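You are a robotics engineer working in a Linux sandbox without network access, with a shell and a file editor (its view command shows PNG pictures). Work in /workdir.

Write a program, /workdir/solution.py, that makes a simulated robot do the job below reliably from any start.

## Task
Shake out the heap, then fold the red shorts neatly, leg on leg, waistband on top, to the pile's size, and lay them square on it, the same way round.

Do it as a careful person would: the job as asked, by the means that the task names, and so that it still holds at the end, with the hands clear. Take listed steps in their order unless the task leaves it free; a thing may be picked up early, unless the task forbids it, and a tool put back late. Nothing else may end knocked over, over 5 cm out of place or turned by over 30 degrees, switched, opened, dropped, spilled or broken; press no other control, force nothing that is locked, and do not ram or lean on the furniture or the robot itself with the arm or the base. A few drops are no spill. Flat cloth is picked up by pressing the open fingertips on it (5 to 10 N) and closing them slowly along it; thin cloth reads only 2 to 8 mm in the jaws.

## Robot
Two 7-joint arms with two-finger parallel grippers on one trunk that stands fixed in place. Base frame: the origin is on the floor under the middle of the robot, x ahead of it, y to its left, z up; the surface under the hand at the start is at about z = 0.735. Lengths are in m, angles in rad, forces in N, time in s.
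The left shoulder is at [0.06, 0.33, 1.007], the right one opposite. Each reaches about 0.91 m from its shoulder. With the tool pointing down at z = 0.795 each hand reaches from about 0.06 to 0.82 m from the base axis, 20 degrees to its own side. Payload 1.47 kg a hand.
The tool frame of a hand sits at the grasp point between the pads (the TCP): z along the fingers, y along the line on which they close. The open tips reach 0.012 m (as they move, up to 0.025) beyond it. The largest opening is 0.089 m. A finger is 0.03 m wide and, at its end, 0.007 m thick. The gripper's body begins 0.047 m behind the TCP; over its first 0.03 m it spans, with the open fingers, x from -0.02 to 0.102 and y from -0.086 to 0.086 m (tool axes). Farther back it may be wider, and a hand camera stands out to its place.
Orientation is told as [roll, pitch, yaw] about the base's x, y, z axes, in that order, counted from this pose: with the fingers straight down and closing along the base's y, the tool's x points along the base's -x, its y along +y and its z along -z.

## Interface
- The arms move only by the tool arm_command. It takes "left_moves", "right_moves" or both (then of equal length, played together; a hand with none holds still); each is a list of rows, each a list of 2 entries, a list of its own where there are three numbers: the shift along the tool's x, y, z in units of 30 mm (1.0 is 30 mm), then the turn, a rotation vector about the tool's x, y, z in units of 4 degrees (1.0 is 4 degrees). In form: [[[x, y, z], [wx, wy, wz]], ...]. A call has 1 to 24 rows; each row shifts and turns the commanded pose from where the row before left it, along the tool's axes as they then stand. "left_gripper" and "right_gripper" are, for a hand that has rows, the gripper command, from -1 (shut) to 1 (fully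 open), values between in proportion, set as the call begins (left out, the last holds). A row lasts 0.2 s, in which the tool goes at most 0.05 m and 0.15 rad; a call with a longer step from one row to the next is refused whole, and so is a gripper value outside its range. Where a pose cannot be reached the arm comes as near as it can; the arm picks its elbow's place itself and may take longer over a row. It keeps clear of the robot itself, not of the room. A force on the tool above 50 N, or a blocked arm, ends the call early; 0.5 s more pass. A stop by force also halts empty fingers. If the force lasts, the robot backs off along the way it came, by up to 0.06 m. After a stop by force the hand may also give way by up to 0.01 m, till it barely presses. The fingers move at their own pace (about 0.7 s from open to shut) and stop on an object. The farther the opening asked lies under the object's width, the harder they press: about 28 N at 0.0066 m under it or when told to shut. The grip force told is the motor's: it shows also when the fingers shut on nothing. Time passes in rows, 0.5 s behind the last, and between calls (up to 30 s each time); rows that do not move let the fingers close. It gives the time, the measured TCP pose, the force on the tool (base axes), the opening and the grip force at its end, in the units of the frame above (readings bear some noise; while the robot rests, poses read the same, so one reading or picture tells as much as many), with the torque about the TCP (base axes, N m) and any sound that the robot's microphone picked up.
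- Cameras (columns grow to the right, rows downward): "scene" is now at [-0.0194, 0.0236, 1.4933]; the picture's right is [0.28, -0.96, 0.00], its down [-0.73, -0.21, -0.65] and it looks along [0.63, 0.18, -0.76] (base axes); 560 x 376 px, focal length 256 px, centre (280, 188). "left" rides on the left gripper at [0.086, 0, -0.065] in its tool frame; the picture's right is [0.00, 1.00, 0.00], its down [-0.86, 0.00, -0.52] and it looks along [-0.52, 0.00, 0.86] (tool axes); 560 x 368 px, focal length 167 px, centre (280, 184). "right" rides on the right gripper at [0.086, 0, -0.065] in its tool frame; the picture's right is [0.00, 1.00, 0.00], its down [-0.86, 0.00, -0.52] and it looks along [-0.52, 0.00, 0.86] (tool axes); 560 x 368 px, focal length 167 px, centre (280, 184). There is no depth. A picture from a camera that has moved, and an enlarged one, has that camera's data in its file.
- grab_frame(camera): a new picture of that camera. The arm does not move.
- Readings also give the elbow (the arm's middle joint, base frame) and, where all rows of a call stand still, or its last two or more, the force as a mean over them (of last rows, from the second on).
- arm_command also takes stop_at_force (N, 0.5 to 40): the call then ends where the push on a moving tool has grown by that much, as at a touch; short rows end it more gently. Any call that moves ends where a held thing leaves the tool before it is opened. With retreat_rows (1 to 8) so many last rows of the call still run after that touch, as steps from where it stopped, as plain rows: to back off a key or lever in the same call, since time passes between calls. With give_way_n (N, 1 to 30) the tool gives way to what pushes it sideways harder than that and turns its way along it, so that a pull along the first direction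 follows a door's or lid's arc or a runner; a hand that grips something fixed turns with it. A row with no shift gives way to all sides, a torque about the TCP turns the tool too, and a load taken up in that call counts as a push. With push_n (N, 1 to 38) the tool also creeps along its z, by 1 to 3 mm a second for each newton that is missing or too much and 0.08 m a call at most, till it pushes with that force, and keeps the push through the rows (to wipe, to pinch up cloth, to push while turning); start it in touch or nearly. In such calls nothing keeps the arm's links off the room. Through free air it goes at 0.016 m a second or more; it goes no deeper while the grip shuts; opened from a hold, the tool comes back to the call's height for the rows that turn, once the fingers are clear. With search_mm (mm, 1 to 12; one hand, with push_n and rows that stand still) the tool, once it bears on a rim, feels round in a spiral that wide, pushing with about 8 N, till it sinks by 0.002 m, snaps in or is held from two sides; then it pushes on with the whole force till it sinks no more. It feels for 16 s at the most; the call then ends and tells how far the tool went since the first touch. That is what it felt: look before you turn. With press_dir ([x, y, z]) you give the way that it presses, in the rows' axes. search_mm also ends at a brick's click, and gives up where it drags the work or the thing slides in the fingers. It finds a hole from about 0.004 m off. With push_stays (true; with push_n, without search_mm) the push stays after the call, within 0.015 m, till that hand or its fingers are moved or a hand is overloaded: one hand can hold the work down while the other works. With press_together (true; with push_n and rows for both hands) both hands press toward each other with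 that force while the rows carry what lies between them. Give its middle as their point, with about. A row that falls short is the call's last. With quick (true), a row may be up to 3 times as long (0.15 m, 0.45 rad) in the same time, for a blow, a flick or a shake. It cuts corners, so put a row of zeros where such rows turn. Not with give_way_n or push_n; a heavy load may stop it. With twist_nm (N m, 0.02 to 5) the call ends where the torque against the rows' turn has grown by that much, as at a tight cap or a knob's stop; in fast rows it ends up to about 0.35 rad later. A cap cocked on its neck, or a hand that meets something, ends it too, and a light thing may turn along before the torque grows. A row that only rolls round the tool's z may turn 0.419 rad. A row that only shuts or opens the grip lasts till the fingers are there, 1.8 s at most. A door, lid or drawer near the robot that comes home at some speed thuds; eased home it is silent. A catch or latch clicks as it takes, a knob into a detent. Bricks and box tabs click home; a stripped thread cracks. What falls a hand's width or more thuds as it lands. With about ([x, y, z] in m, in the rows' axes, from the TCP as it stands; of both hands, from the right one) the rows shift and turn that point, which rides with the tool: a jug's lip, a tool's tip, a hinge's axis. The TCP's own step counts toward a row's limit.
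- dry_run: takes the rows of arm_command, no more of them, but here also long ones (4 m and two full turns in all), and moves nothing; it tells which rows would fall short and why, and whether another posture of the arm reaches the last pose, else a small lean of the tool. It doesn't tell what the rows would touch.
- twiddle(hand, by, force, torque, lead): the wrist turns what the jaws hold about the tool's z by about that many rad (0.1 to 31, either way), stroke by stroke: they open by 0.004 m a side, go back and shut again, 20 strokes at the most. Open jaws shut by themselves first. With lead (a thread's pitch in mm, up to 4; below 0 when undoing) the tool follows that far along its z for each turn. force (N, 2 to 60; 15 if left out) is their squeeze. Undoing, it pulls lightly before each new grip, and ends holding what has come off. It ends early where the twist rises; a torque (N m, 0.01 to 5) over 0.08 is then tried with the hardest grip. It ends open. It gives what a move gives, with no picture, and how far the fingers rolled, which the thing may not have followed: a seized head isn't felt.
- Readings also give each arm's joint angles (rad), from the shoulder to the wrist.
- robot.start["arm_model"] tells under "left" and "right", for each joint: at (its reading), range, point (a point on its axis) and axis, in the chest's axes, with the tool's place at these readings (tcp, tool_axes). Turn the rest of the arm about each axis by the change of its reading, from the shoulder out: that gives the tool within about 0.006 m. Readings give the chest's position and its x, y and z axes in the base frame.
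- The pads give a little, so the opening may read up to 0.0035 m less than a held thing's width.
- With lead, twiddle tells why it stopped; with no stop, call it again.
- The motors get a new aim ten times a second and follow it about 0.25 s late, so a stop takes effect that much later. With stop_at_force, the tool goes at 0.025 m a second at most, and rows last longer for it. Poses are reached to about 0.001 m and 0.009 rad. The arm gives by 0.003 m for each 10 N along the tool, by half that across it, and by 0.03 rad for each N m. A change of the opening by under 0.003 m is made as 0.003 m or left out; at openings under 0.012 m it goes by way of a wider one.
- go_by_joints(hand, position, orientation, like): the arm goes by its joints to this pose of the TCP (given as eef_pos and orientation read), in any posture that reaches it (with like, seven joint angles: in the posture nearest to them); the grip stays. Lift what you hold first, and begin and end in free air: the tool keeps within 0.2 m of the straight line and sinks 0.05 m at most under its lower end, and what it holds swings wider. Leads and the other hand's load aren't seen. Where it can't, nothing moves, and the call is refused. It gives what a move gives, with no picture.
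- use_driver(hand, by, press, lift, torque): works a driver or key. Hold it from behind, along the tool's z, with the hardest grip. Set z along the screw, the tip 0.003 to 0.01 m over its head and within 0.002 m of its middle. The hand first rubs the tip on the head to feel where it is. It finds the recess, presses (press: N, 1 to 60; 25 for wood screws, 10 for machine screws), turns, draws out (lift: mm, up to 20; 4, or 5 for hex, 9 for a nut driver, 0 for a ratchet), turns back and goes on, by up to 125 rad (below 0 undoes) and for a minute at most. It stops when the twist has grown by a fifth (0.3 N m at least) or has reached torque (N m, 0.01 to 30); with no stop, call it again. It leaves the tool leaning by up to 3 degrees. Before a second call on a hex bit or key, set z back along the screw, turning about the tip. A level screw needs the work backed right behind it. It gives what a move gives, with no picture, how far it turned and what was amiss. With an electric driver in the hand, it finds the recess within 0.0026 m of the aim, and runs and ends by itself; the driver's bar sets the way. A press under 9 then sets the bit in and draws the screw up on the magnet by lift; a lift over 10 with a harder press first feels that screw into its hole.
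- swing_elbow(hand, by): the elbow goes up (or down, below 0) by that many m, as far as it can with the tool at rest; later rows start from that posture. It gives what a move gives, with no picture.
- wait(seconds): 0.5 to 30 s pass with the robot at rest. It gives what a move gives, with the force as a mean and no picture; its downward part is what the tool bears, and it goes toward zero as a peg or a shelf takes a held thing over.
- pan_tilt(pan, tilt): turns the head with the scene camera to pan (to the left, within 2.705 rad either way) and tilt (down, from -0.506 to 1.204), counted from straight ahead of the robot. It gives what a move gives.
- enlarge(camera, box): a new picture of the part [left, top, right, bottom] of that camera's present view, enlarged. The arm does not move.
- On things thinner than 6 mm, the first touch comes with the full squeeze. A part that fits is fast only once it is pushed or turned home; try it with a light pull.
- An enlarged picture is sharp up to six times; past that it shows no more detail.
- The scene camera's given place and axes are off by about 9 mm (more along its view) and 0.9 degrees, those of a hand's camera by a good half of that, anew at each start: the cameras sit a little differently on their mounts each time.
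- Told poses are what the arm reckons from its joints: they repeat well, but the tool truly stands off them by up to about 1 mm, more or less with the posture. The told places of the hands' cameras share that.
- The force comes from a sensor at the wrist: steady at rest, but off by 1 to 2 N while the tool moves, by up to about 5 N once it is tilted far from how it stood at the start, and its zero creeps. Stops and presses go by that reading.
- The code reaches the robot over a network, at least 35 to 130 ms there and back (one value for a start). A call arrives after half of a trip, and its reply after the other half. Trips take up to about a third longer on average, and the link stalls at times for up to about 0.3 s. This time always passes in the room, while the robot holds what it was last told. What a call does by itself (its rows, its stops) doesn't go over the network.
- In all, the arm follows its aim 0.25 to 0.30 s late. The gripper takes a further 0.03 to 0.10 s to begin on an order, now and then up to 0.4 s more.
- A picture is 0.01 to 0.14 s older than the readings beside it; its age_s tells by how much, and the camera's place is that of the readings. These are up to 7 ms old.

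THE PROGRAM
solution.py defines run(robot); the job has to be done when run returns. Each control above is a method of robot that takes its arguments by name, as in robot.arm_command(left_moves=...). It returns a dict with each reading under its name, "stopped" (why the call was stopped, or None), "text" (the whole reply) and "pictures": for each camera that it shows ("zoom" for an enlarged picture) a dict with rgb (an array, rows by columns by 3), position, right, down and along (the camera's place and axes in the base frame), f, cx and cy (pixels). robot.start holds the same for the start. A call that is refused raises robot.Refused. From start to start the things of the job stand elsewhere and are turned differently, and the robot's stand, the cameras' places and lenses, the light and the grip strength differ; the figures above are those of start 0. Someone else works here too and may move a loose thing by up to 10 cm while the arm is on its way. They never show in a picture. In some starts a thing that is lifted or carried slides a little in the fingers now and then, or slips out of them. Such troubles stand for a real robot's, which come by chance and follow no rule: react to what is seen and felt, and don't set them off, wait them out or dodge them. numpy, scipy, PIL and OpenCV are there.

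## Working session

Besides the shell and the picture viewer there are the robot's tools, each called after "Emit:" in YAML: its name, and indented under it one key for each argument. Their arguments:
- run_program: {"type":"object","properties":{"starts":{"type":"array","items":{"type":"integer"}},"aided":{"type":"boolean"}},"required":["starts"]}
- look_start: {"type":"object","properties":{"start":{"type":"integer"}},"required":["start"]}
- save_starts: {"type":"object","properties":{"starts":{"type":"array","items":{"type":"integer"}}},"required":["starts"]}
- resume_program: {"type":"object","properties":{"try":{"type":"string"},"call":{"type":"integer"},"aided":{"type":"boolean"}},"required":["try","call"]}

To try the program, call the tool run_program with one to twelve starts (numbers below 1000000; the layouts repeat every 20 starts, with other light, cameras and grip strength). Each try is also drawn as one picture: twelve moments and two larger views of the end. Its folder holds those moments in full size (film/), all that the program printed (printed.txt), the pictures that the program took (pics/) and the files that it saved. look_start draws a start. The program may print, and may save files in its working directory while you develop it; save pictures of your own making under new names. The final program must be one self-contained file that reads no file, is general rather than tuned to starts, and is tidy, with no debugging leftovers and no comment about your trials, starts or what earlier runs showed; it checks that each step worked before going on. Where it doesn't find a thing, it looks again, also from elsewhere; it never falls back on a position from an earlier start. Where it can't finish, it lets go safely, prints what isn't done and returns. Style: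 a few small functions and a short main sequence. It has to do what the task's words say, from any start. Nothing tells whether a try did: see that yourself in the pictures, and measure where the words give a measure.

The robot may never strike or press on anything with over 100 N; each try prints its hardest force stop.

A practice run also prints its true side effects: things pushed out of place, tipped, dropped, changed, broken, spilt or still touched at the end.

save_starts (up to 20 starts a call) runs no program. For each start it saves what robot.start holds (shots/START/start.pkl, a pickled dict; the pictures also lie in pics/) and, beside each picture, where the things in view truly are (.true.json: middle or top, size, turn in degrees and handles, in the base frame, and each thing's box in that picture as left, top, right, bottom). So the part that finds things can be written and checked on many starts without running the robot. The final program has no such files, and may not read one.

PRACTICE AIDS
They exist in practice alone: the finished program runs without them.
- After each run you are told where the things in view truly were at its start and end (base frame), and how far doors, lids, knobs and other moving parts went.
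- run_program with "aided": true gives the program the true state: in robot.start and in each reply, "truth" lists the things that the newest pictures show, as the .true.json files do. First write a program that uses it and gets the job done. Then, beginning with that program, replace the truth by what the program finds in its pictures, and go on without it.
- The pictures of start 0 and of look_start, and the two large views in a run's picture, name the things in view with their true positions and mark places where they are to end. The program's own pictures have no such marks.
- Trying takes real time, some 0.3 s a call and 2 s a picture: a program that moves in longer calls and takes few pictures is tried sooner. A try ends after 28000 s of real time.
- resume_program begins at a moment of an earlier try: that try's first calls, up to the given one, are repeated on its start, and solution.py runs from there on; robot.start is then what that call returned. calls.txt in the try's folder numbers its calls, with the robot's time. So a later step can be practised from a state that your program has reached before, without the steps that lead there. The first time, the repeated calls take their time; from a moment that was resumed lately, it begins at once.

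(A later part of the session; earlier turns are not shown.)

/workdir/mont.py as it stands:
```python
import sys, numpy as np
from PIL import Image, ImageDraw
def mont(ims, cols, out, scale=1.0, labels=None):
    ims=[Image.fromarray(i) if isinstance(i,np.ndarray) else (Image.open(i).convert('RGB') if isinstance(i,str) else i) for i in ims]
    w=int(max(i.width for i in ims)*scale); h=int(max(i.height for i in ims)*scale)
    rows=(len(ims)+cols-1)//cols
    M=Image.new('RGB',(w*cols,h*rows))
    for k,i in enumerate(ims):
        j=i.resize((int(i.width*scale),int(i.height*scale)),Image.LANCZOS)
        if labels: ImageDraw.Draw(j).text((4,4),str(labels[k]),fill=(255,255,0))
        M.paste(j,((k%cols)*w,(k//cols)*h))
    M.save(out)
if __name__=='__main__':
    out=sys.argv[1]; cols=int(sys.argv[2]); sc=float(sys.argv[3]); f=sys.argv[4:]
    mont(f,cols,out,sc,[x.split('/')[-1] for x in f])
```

View /workdir/view/all.png

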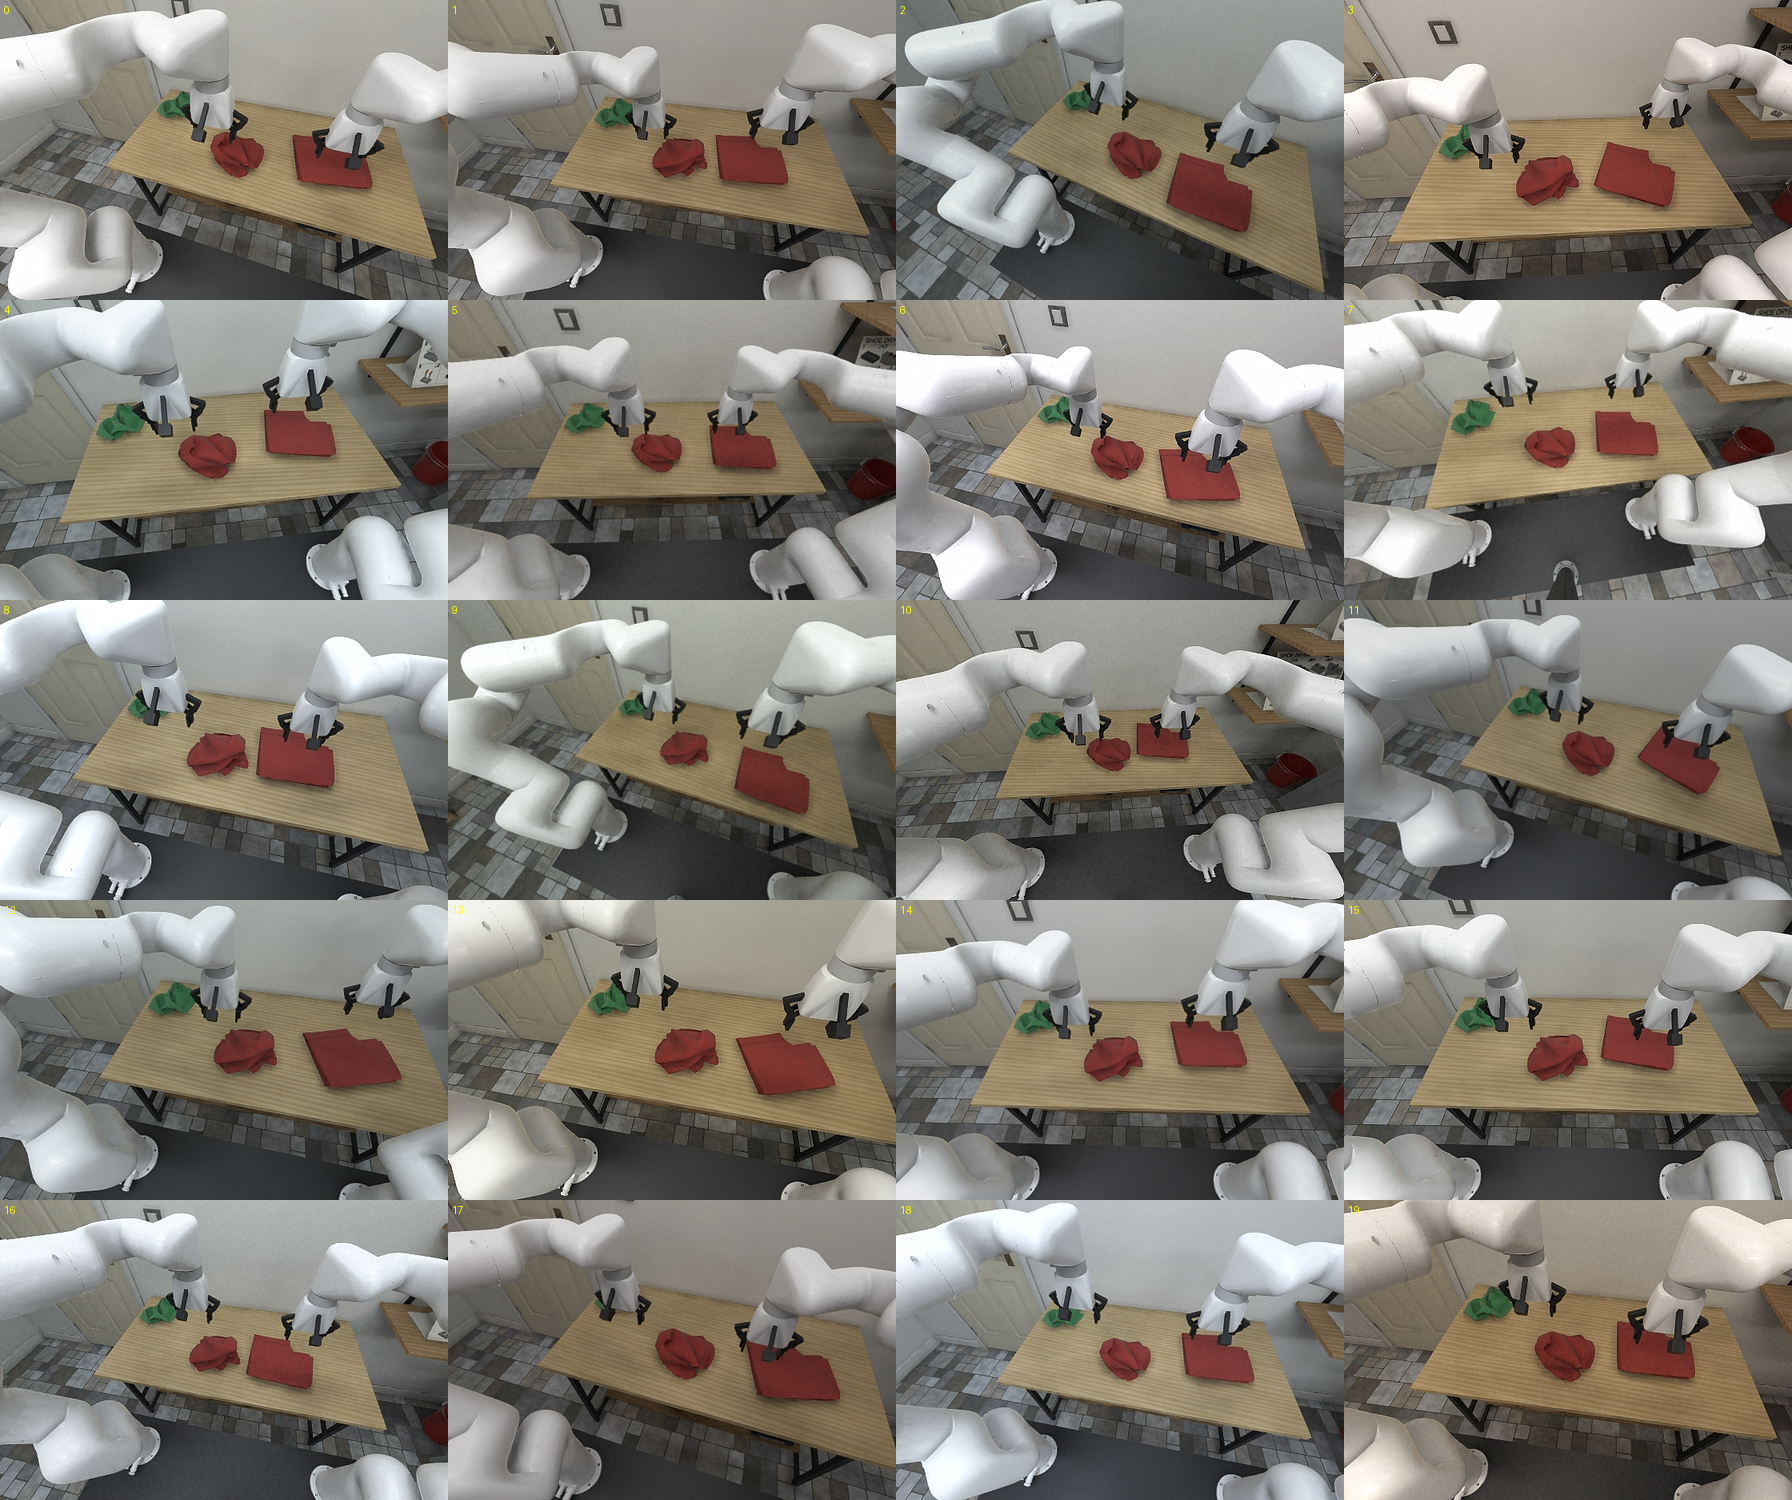

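```bash
cd /workdir; cat > lib0.py <<'E'
import time, json, pickle
import numpy as np, cv2
from scipy.spatial.transform import Rotation as Rot
DOWN=np.diag([-1.,1.,-1.])
def ori(roll=0,pitch=0,yaw=0):
    return Rot.from_euler('xyz',[roll,pitch,yaw]).as_matrix()@DOWN
class Rig:
    def __init__(s,robot):
        s.robot=robot; s.last=robot.start; s.n=0
    def pos(s,h): return np.array(s.last[h+'_eef_pos'])
    def rot(s,h): return ori(*s.last[h+'_orientation'])
    def note(s,r,tag=''):
        if 'left_eef_pos' in r: s.last=r
        print(f"[{tag}] t={r.get('t')} wall={time.time()%10000:.0f} stop={r.get('stopped')}", *[f"{h[0]}:{np.round(s.pos(h),3).tolist()} o={np.round(s.last[h+'_orientation'],2).tolist()} F={s.last[h+'_wrist_force']} op={s.last[h+'_opening']} g={s.last[h+'_grip_force']}" for h in ('left','right')], flush=True)
        if r.get('truth'):
            tr=r['truth']; tr=tr['things'] if isinstance(tr,dict) else tr
            for t in tr:
                if 'football' in t['name']: print('     truth',{k:v for k,v in t.items() if k in('own_corners','neck','lies_open','top_z','centre')})
        return r
    def rows(s,h,poses):
        p,R=s.pos(h),s.rot(h); out=[]
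        for q,Q in poses:
            out.append([(R.T@(q-p)/0.03).tolist(),(Rot.from_matrix(R.T@Q).as_rotvec()/np.radians(4)).tolist()])
            p,R=q,Q
        return out
    def play(s,paths,tag='',**kw):
        n=len(next(iter(paths.values())))
        for i in range(0,n,24):
            a={h+'_moves':s.rows(h,p[i:i+24]) for h,p in paths.items()}
            r=s.note(s.robot.arm_command(**a,**kw),tag)
            if r['stopped']: break
        return r
    def go(s,tag='',step=0.045,turn=0.14,hold=0,grip=None,n=1,kw={},**goals):
        G={}
        for h,g in goals.items():
            p,R=(g if isinstance(g,tuple) else (g,None))
            p=s.pos(h) if p is None else np.array(p,float); R=s.rot(h) if R is None else R
            rv=Rot.from_matrix(R@s.rot(h).T).as_rotvec()
            G[h]=(p,rv); n=max(n,int(np.ceil(np.linalg.norm(p-s.pos(h))/step)),int(np.ceil(np.linalg.norm(rv)/turn)))
        P={h:[(s.pos(h)+(p-s.pos(h))*min(1,k/n),Rot.from_rotvec(rv*min(1,k/n)).as_matrix()@s.rot(h)) for k in range(1,n+1+hold)] for h,(p,rv) in G.items()}
        kw=dict(kw)
        if grip is not None:
            for h in goals: kw[h+'_gripper']=grip
        return s.play(P,tag,**kw)
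    def pic(s,cam):
        r=s.robot.grab_frame(camera=cam); s.note(r,'pic '+cam); return r['pictures'][cam]
    def zoom(s,cam,box):
        r=s.robot.enlarge(camera=cam,box=[int(b) for b in box]); s.note(r,'zoom '+cam); return r['pictures']['zoom']
def project(c,P):
    d=np.asarray(P,float)-c['position']; z=d@c['along']
    return np.stack([c['cx']+c['f']*(d@c['right'])/z,c['cy']+c['f']*(d@c['down'])/z],-1)
def things(r):
    tr=r['truth']; return tr['things'] if isinstance(tr,dict) else tr
E
cat lib0.py > solution.py; cat >> solution.py <<'E'
def run(robot):
    g=Rig(robot)
    print(robot.start['truth'])
    T=things(robot.start)
    heap=np.array([t for t in T if 'football' in t['name']][0]['centre'])
    pile=np.array([t for t in T if 'folded' in t['name']][0]['centre'])
    r=g.go('aside',left=([0.35,0.45,1.1],ori()),right=([0.35,-0.55,1.1],ori()))
    print(r['text']); print(r.keys(), r['pictures'].keys())
    g.note(robot.pan_tilt(pan=0.0,tilt=0.95),'pan')
    c=g.pic('scene')
    for p in (heap,pile):
        u,v=project(c,p)
        z=g.zoom('scene',[u-70,v-47,u+70,v+47])
        print({k:(v if k!='rgb' else v.shape) for k,v in z.items()})
    g.go('over',left=(heap+[0,0,0.22],ori(pitch=0.54)),right=(pile+[0,0,0.22],ori(pitch=0.54)),hold=1)
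    for h in ('left','right'):
        g.pic(h); g.zoom(h,[140,80,420,288])
    g.go('over',left=(heap+[0,0,0.14],ori()),right=([0.35,-0.45,1.1],ori()),hold=1)
    g.go('down',left=[heap[0],heap[1],0.775],step=0.02,kw=dict(stop_at_force=6))
    g.go('close',left=None,grip=-1,hold=3)
    g.go('lift',left=[0.55,0.15,1.35],hold=2)
    g.note(robot.pan_tilt(pan=0.2,tilt=0.6),'pan')
    g.pic('scene')
    g.note(robot.wait(seconds=2),'wait')
    g.pic('scene')
E
```

```text
(no output)
```

Emit:
run_program:
  starts: [0]
  aided: true

```text
start 0: the program ran to its end; ended at 28 s after 18 calls; force stops 0; side effects: shorts is still touched; picture: runs/003_start0/film.png
truly, at the start (base frame, m): red football shorts middle [0.581, 0.169, 0.768], its own corners (two of the hem, then the upper outer ends) [[0.53, 0.179, 0.736], [0.535, 0.061, 0.736], [0.644, 0.047, 0.739], [0.671, 0.197, 0.738]], the middle of its top edge [0.6, 0.092, 0.736], 18% lying open; folded red shorts middle [0.667, -0.266, 0.759], turned -79.0 degrees; folded red shorts middle [0.661, -0.261, 0.743], turned -81.0 degrees
truly, at the end (base frame, m): red football shorts middle [0.566, 0.156, 1.096], its own corners (two of the hem, then the upper outer ends) [[0.499, 0.19, 0.8], [0.523, 0.107, 1.071], [0.604, 0.098, 1.072], [0.605, 0.12, 1.015]], the middle of its top edge [0.579, 0.112, 1.117], 9% lying open
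, 'neck': [0.6, 0.092, 0.736]}
[close] t=21.1 wall=2861 stop=None l:[0.584, 0.168, 0.796] o=[0.0, -0.0, -0.0] F=[0.6, 0.0, 9.6] op=0.0148 g=28.1 r:[0.348, -0.449, 1.101] o=[-0.0, 0.0, -0.0] F=[0.0, 0.1, -0.1] op=0.0889 g=0.0
     truth {'centre': [0.581, 0.169, 0.756], 'top_z': 0.813, 'own_corners': [[0.53, 0.179, 0.736], [0.538, 0.061, 0.737], [0.643, 0.046, 0.74], [0.672, 0.198, 0.738]], 'lies_open': 0.18, 'neck': [0.604, 0.092, 0.738]}
[lift] t=24.2 wall=2894 stop=None l:[0.557, 0.156, 1.222] o=[-0.0, 0.0, -0.0] F=[-0.2, 0.1, -2.5] op=0.0129 g=23.3 r:[0.349, -0.448, 1.101] o=[-0.0, 0.0, -0.0] F=[0.0, 0.0, -0.1] op=0.0889 g=0.0
     truth {'centre': [0.566, 0.157, 1.096], 'top_z': 1.24, 'own_corners': [[0.5, 0.191, 0.8], [0.523, 0.107, 1.07], [0.604, 0.097, 1.072], [0.601, 0.121, 1.015]], 'lies_open': 0.1, 'neck': [0.579, 0.112, 1.117]}
[pan] t=25.5 wall=2901 stop=None l:[0.557, 0.156, 1.222] o=[-0.0, 0.0, -0.0] F=[-0.1, 0.2, -2.4] op=0.0129 g=23.1 r:[0.349, -0.448, 1.101] o=[-0.0, 0.0, -0.0] F=[0.1, 0.0, 0.0] op=0.0889 g=0.1
     truth {'centre': [0.566, 0.156, 1.096], 'top_z': 1.24, 'own_corners': [[0.498, 0.188, 0.8], [0.523, 0.106, 1.071], [0.604, 0.098, 1.073], [0.605, 0.12, 1.015]], 'lies_open': 0.09, 'neck': [0.579, 0.112, 1.117]}
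[pic scene] t=None wall=2903 stop=None l:[0.557, 0.156, 1.222] o=[-0.0, 0.0, -0.0] F=[-0.1, 0.2, -2.4] op=0.0129 g=23.1 r:[0.349, -0.448, 1.101] o=[-0.0, 0.0, -0.0] F=[0.1, 0.0, 0.0] op=0.0889 g=0.1
     truth {'centre': [0.566, 0.156, 1.096], 'top_z': 1.24, 'own_corners': [[0.497, 0.188, 0.8], [0.523, 0.106, 1.071], [0.604, 0.098, 1.072], [0.605, 0.121, 1.015]], 'lies_open': 0.09, 'neck': [0.579, 0.112, 1.117]}
[wait] t=28.1 wall=2917 stop=None l:[0.557, 0.156, 1.222] o=[-0.0, 0.0, -0.0] F=[-0.2, 0.1, -2.3] op=0.0129 g=23.7 r:[0.349, -0.448, 1.101] o=[-0.0, 0.0, -0.0] F=[0.0, 0.0, 0.0] op=0.0889 g=0.0
     truth {'centre': [0.566, 0.156, 1.096], 'top_z': 1.24, 'own_corners': [[0.499, 0.191, 0.8], [0.522, 0.107, 1.071], [0.604, 0.098, 1.072], [0.605, 0.12, 1.015]], 'lies_open': 0.09, 'neck': [0.579, 0.112, 1.117]}
[pic scene] t=None wall=2918 stop=None l:[0.557, 0.156, 1.222] o=[-0.0, 0.0, -0.0] F=[-0.2, 0.1, -2.3] op=0.0129 g=23.7 r:[0.349, -0.448, 1.101] o=[-0.0, 0.0, -0.0] F=[0.0, 0.0, 0.0] op=0.0889 g=0.0
     truth {'centre': [0.566, 0.156, 1.096], 'top_z': 1.24, 'own_corners': [[0.499, 0.19, 0.8], [0.523, 0.107, 1.071], [0.604, 0.098, 1.072], [0.605, 0.12, 1.015]], 'lies_open': 0.09, 'neck': [0.579, 0.112, 1.117]}
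```

```bash
cd /workdir; ls -R runs/003_start0 | head -120; cat runs/003_start0/calls.txt; grep -v truth runs/003_start0/printed.txt | cut -c1-260
```

```text
runs/003_start0:
calls.txt
film
film.png
pics
printed.txt
solution.py

runs/003_start0/film:
00_0s.png
01_5s.png
02_5s.png
03_12s.png
04_18s.png
05_18s.png
06_24s.png
07_24s.png
08_26s.png
09_28s.png
10_28s.png
11_28s.png

runs/003_start0/pics:
000_left.json
000_left.png
000_right.json
000_right.png
000_scene.json
000_scene.png
003_scene.json
003_scene.png
004_zoom.json
004_zoom.png
005_zoom.json
005_zoom.png
007_left.json
007_left.png
008_zoom.json
008_zoom.png
009_right.json
009_right.png
010_zoom.json
010_zoom.png
019_scene.json
019_scene.png
021_scene.json
021_scene.png
1 3.2 s arm_command
2 4.5 s pan_tilt
3 4.5 s grab_frame
4 4.6 s enlarge
5 4.7 s enlarge
6 8.7 s arm_command
7 8.8 s grab_frame
8 8.8 s enlarge
9 8.9 s grab_frame
10 8.9 s enlarge
11 11.9 s arm_command
12 17.7 s arm_command
13 21.1 s arm_command
14 24.2 s arm_command
15 25.5 s pan_tilt
16 25.6 s grab_frame
17 28.1 s wait
18 28.2 s grab_frame
[{'name': 'red football shorts', 'centre': [0.581, 0.169, 0.768], 'corners': [[0.462, 0.144, 0.736], [0.58, 0.033, 0.744], [0.701, 0.107, 0.745], [0.618, 0.291, 0.736]], 'top_z': 0.855, 'own_corners': [[0.53, 0.179, 0.736], [0.535, 0.061, 0.736], [0.644, 0.047
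[aside] t=3.2 wall=2760 stop=None l:[0.35, 0.45, 1.1] o=[0.0, 0.0, 0.0] F=[-0.2, 0.0, -0.1] op=0.0889 g=0.0 r:[0.35, -0.549, 1.1] o=[-0.0, -0.0, 0.0] F=[-0.1, 0.0, 0.0] op=0.0889 g=0.0
t: 3.2
left_eef_pos: [0.3505, 0.4499, 1.0997]
left_orientation: [0.0, 0.0, 0.0]
left_wrist_force: [-0.2, 0.0, -0.1]
left_torque: [-0.02, -0.03, 0.0]
left_opening: 0.0889
left_grip_force: 0.0
left_joint angles: [0.881, -0.918, -0.726, 2.114, -0.567, 1.765, -2.88]
left_elbow: [-0.0461, 0.513, 1.2159]
right_eef_pos: [0.3501, -0.5489, 1.1002]
right_orientation: [-0.001, -0.002, 0.0]
right_wrist_force: [-0.1, 0.0, 0.0]
right_torque: [0.0, -0.03, 0.0]
right_opening: 0.0889
right_grip_force: 0.0
right_joint angles: [1.056, -1.11, -0.857, 1.95, -0.824, 1.958, -2.95]
right_elbow: [-0.0271, -0.5649, 1.1683]
left joints allow a turn about the tool's z of: [1.047, -6.283]
right joints allow a turn about the tool's z of: [6.283, -0.524]
chest position: [0.0001, 0.0002, 1.007]
chest axes: [[1.0, 0.0, 0.0], [0.0, 1.0, 0.0], [0.0, 0.0, 1.0]]
head pan, tilt: [0.278, 0.862]
[pan] t=4.5 wall=2761 stop=None l:[0.35, 0.45, 1.1] o=[0.0, 0.0, 0.0] F=[-0.2, 0.2, 0.0] op=0.0889 g=0.0 r:[0.35, -0.549, 1.1] o=[0.0, -0.0, 0.0] F=[-0.1, 0.0, 0.1] op=0.0889 g=0.0
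[pic scene] t=None wall=2762 stop=None l:[0.35, 0.45, 1.1] o=[0.0, 0.0, 0.0] F=[-0.2, 0.2, 0.0] op=0.0889 g=0.0 r:[0.35, -0.549, 1.1] o=[0.0, -0.0, 0.0] F=[-0.1, 0.0, 0.1] op=0.0889 g=0.0
[zoom scene] t=None wall=2762 stop=None l:[0.35, 0.45, 1.1] o=[0.0, 0.0, 0.0] F=[-0.2, 0.2, 0.0] op=0.0889 g=0.0 r:[0.35, -0.549, 1.1] o=[0.0, -0.0, 0.0] F=[-0.1, 0.0, 0.1] op=0.0889 g=0.0
{'position': array([-2.2000e-02,  1.0000e-04,  1.4859e+00]), 'right': array([ 0.0013, -1.    ,  0.    ]), 'down': array([-0.814 , -0.0011, -0.5808]), 'along': array([ 5.808e-01,  8.000e-04, -8.140e-01]), 'f': 1024.8, 'cx': 468.0, 'cy': 272.0, 'age_s': 0.033, '
[zoom scene] t=None wall=2763 stop=None l:[0.35, 0.45, 1.1] o=[0.0, 0.0, 0.0] F=[-0.2, 0.2, 0.0] op=0.0889 g=0.0 r:[0.35, -0.549, 1.1] o=[0.0, -0.0, 0.0] F=[-0.1, 0.0, 0.1] op=0.0889 g=0.0
{'position': array([-2.2000e-02,  1.0000e-04,  1.4859e+00]), 'right': array([ 0.0013, -1.    ,  0.    ]), 'down': array([-0.8141, -0.001 , -0.5808]), 'along': array([ 5.808e-01,  7.000e-04, -8.141e-01]), 'f': 1024.8, 'cx': 8.0, 'cy': 332.0, 'age_s': 0.036, 'rg
[over] t=8.7 wall=2768 stop=None l:[0.558, 0.197, 1.0] o=[0.0, 0.48, 0.0] F=[0.0, 0.0, 0.1] op=0.0889 g=0.0 r:[0.619, -0.309, 0.996] o=[0.0, 0.46, 0.0] F=[0.4, 0.4, -0.1] op=0.0889 g=0.0
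[pic left] t=None wall=2769 stop=None l:[0.558, 0.197, 1.0] o=[0.0, 0.48, 0.0] F=[0.0, 0.0, 0.1] op=0.0889 g=0.0 r:[0.619, -0.309, 0.996] o=[0.0, 0.46, 0.0] F=[0.4, 0.4, -0.1] op=0.0889 g=0.0
[zoom left] t=None wall=2770 stop=None l:[0.558, 0.197, 1.0] o=[0.0, 0.48, 0.0] F=[0.0, 0.0, 0.1] op=0.0889 g=0.0 r:[0.619, -0.309, 0.996] o=[0.0, 0.46, 0.0] F=[0.4, 0.4, -0.1] op=0.0889 g=0.0
[pic right] t=None wall=2770 stop=None l:[0.558, 0.197, 1.0] o=[0.0, 0.48, 0.0] F=[0.0, 0.0, 0.1] op=0.0889 g=0.0 r:[0.619, -0.309, 0.996] o=[0.0, 0.46, 0.0] F=[0.4, 0.4, -0.1] op=0.0889 g=0.0
[zoom right] t=None wall=2771 stop=None l:[0.558, 0.197, 1.0] o=[0.0, 0.48, 0.0] F=[0.0, 0.0, 0.1] op=0.0889 g=0.0 r:[0.619, -0.309, 0.996] o=[0.0, 0.46, 0.0] F=[0.4, 0.4, -0.1] op=0.0889 g=0.0
[over] t=11.9 wall=2775 stop=None l:[0.58, 0.168, 0.908] o=[0.0, 0.0, -0.0] F=[0.0, 0.2, -0.3] op=0.0889 g=0.1 r:[0.348, -0.449, 1.101] o=[-0.0, 0.0, -0.0] F=[0.5, 0.0, -0.2] op=0.0889 g=0.0
[down] t=17.7 wall=2811 stop=stopped in row 7 (left hand): the force on the tool changed by as much as was asked; the commanded pose now lies on the row's line, as far along as the tool got l:[0.582, 0.169, 0.792] o=[0.01, 0.0, -0.0] F=[0.2, 0.5, 3.1] op=0.089
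[close] t=21.1 wall=2861 stop=None l:[0.584, 0.168, 0.796] o=[0.0, -0.0, -0.0] F=[0.6, 0.0, 9.6] op=0.0148 g=28.1 r:[0.348, -0.449, 1.101] o=[-0.0, 0.0, -0.0] F=[0.0, 0.1, -0.1] op=0.0889 g=0.0
[lift] t=24.2 wall=2894 stop=None l:[0.557, 0.156, 1.222] o=[-0.0, 0.0, -0.0] F=[-0.2, 0.1, -2.5] op=0.0129 g=23.3 r:[0.349, -0.448, 1.101] o=[-0.0, 0.0, -0.0] F=[0.0, 0.0, -0.1] op=0.0889 g=0.0
[pan] t=25.5 wall=2901 stop=None l:[0.557, 0.156, 1.222] o=[-0.0, 0.0, -0.0] F=[-0.1, 0.2, -2.4] op=0.0129 g=23.1 r:[0.349, -0.448, 1.101] o=[-0.0, 0.0, -0.0] F=[0.1, 0.0, 0.0] op=0.0889 g=0.1
[pic scene] t=None wall=2903 stop=None l:[0.557, 0.156, 1.222] o=[-0.0, 0.0, -0.0] F=[-0.1, 0.2, -2.4] op=0.0129 g=23.1 r:[0.349, -0.448, 1.101] o=[-0.0, 0.0, -0.0] F=[0.1, 0.0, 0.0] op=0.0889 g=0.1
[wait] t=28.1 wall=2917 stop=None l:[0.557, 0.156, 1.222] o=[-0.0, 0.0, -0.0] F=[-0.2, 0.1, -2.3] op=0.0129 g=23.7 r:[0.349, -0.448, 1.101] o=[-0.0, 0.0, -0.0] F=[0.0, 0.0, 0.0] op=0.0889 g=0.0
[pic scene] t=None wall=2918 stop=None l:[0.557, 0.156, 1.222] o=[-0.0, 0.0, -0.0] F=[-0.2, 0.1, -2.3] op=0.0129 g=23.7 r:[0.349, -0.448, 1.101] o=[-0.0, 0.0, -0.0] F=[0.0, 0.0, 0.0] op=0.0889 g=0.0
```

View /workdir/runs/003_start0/film.png

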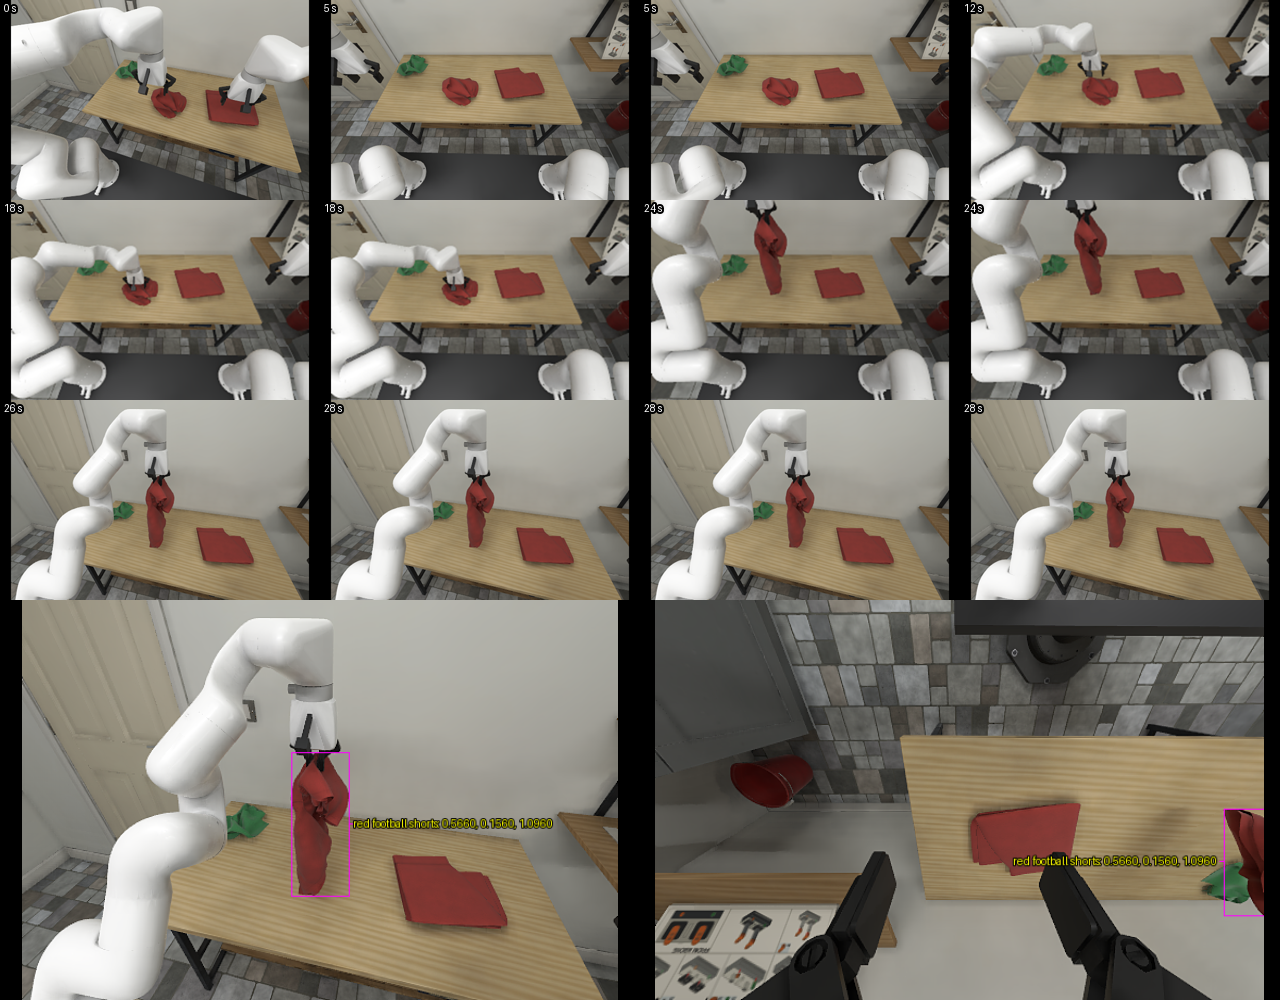

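```bash
cd /workdir; P=runs/003_start0/pics; python3 mont.py view/a.png 2 1.5 $P/004_zoom.png $P/005_zoom.png $P/008_zoom.png $P/010_zoom.png $P/007_left.png $P/009_right.png
```

```text
(no output)
```

View /workdir/view/a.png

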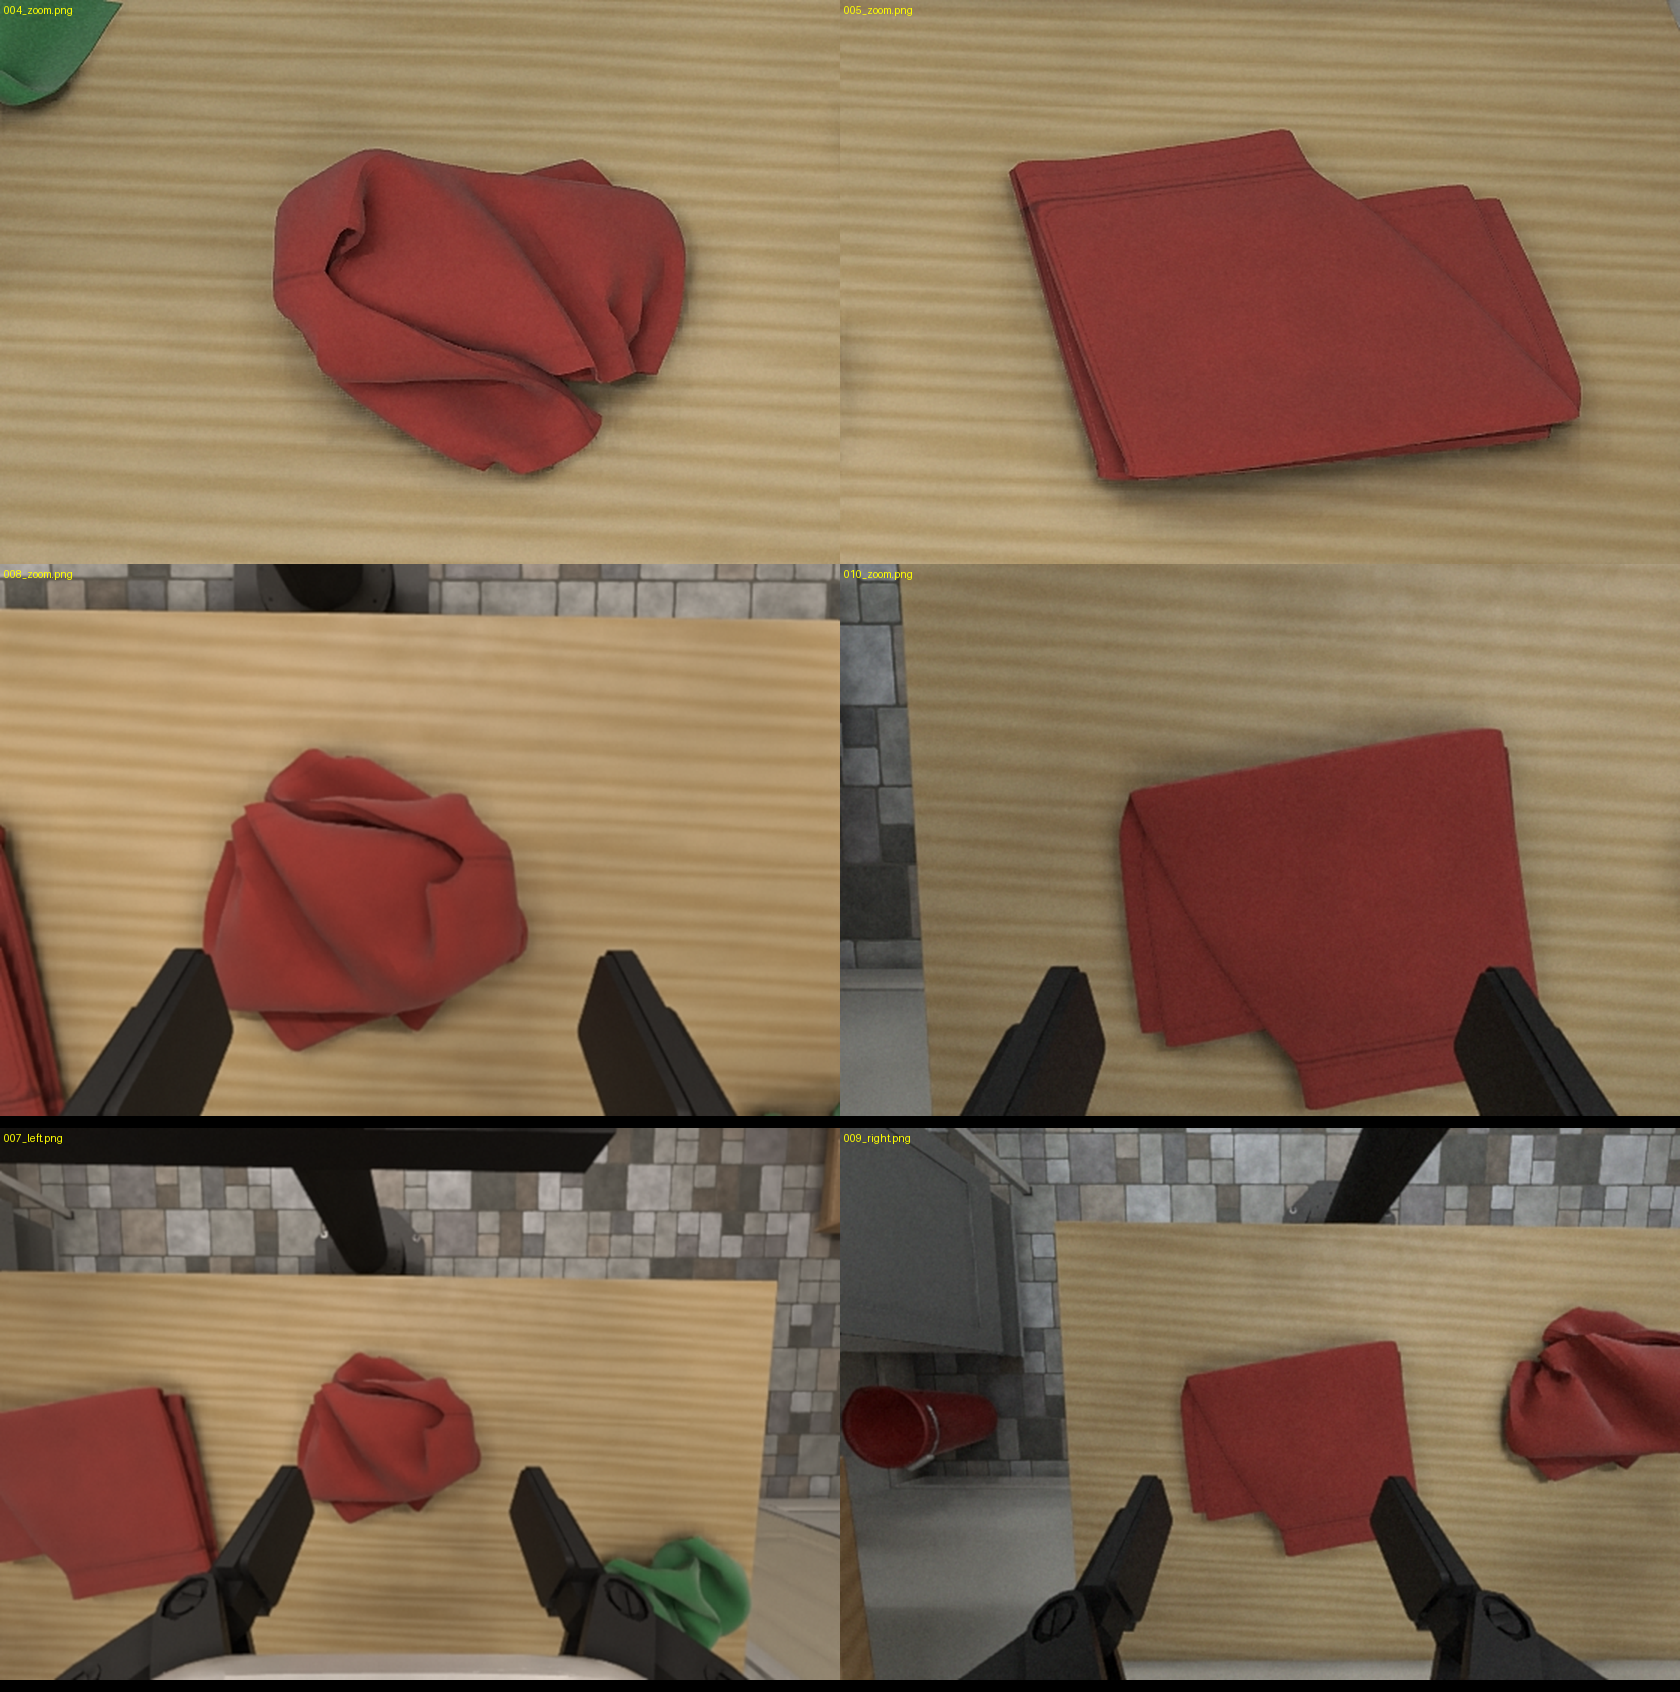

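```bash
cd /workdir; cat > geo.py <<'E'
import numpy as np, cv2, json, pickle
from PIL import Image
def load(path):
    c=json.load(open(path+'.json')); c={k:(np.array(v) if isinstance(v,list) else v) for k,v in c.items()}
    c['rgb']=np.array(Image.open(path+'.png').convert('RGB')); return c
def project(c,P):
    d=np.asarray(P,float)-c['position']; z=d@c['along']
    return np.stack([c['cx']+c['f']*(d@c['right'])/z,c['cy']+c['f']*(d@c['down'])/z],-1)
def top(c,x0,x1,y0,y1,res,z=0.735,grid=0.1):
    xs=np.arange(x1,x0,-res); ys=np.arange(y1,y0,-res)
    Y,X=np.meshgrid(ys,xs); uv=project(c,np.stack([X,Y,np.full_like(X,z)],-1)).astype(np.float32)
    im=cv2.remap(c['rgb'],uv[...,0]-0.5,uv[...,1]-0.5,cv2.INTER_LINEAR)
    if grid:
        for x in np.arange(np.ceil(x0/grid)*grid,x1,grid):
            for y in np.arange(np.ceil(y0/grid)*grid,y1,grid):
                cv2.circle(im,(int(round((y1-y)/res)),int(round((x1-x)/res))),1 if abs(y)>1e-6 and abs(x-.5)>1e-6 else 2,(0,0,255),-1)
    return im
E
python3 -c "
from geo import *
from mont import mont
ims=[top(pickle.load(open(f'shots/{i}/start.pkl','rb'))['pictures']['scene'],0.1,1.1,-0.9,0.9,0.004) for i in range(20)]
mont(ims,4,'view/all.png',1,list(range(20)))
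P='runs/003_start0/pics/'
mont([top(load(P+'005_zoom'),0.45,0.9,-0.5,-0.05,0.0006,z=0.767,grid=0.05),top(load(P+'010_zoom'),0.45,0.9,-0.5,-0.05,0.0006,z=0.767,grid=0.05)],2,'view/a.png')
"
```

```text
(no output)
```

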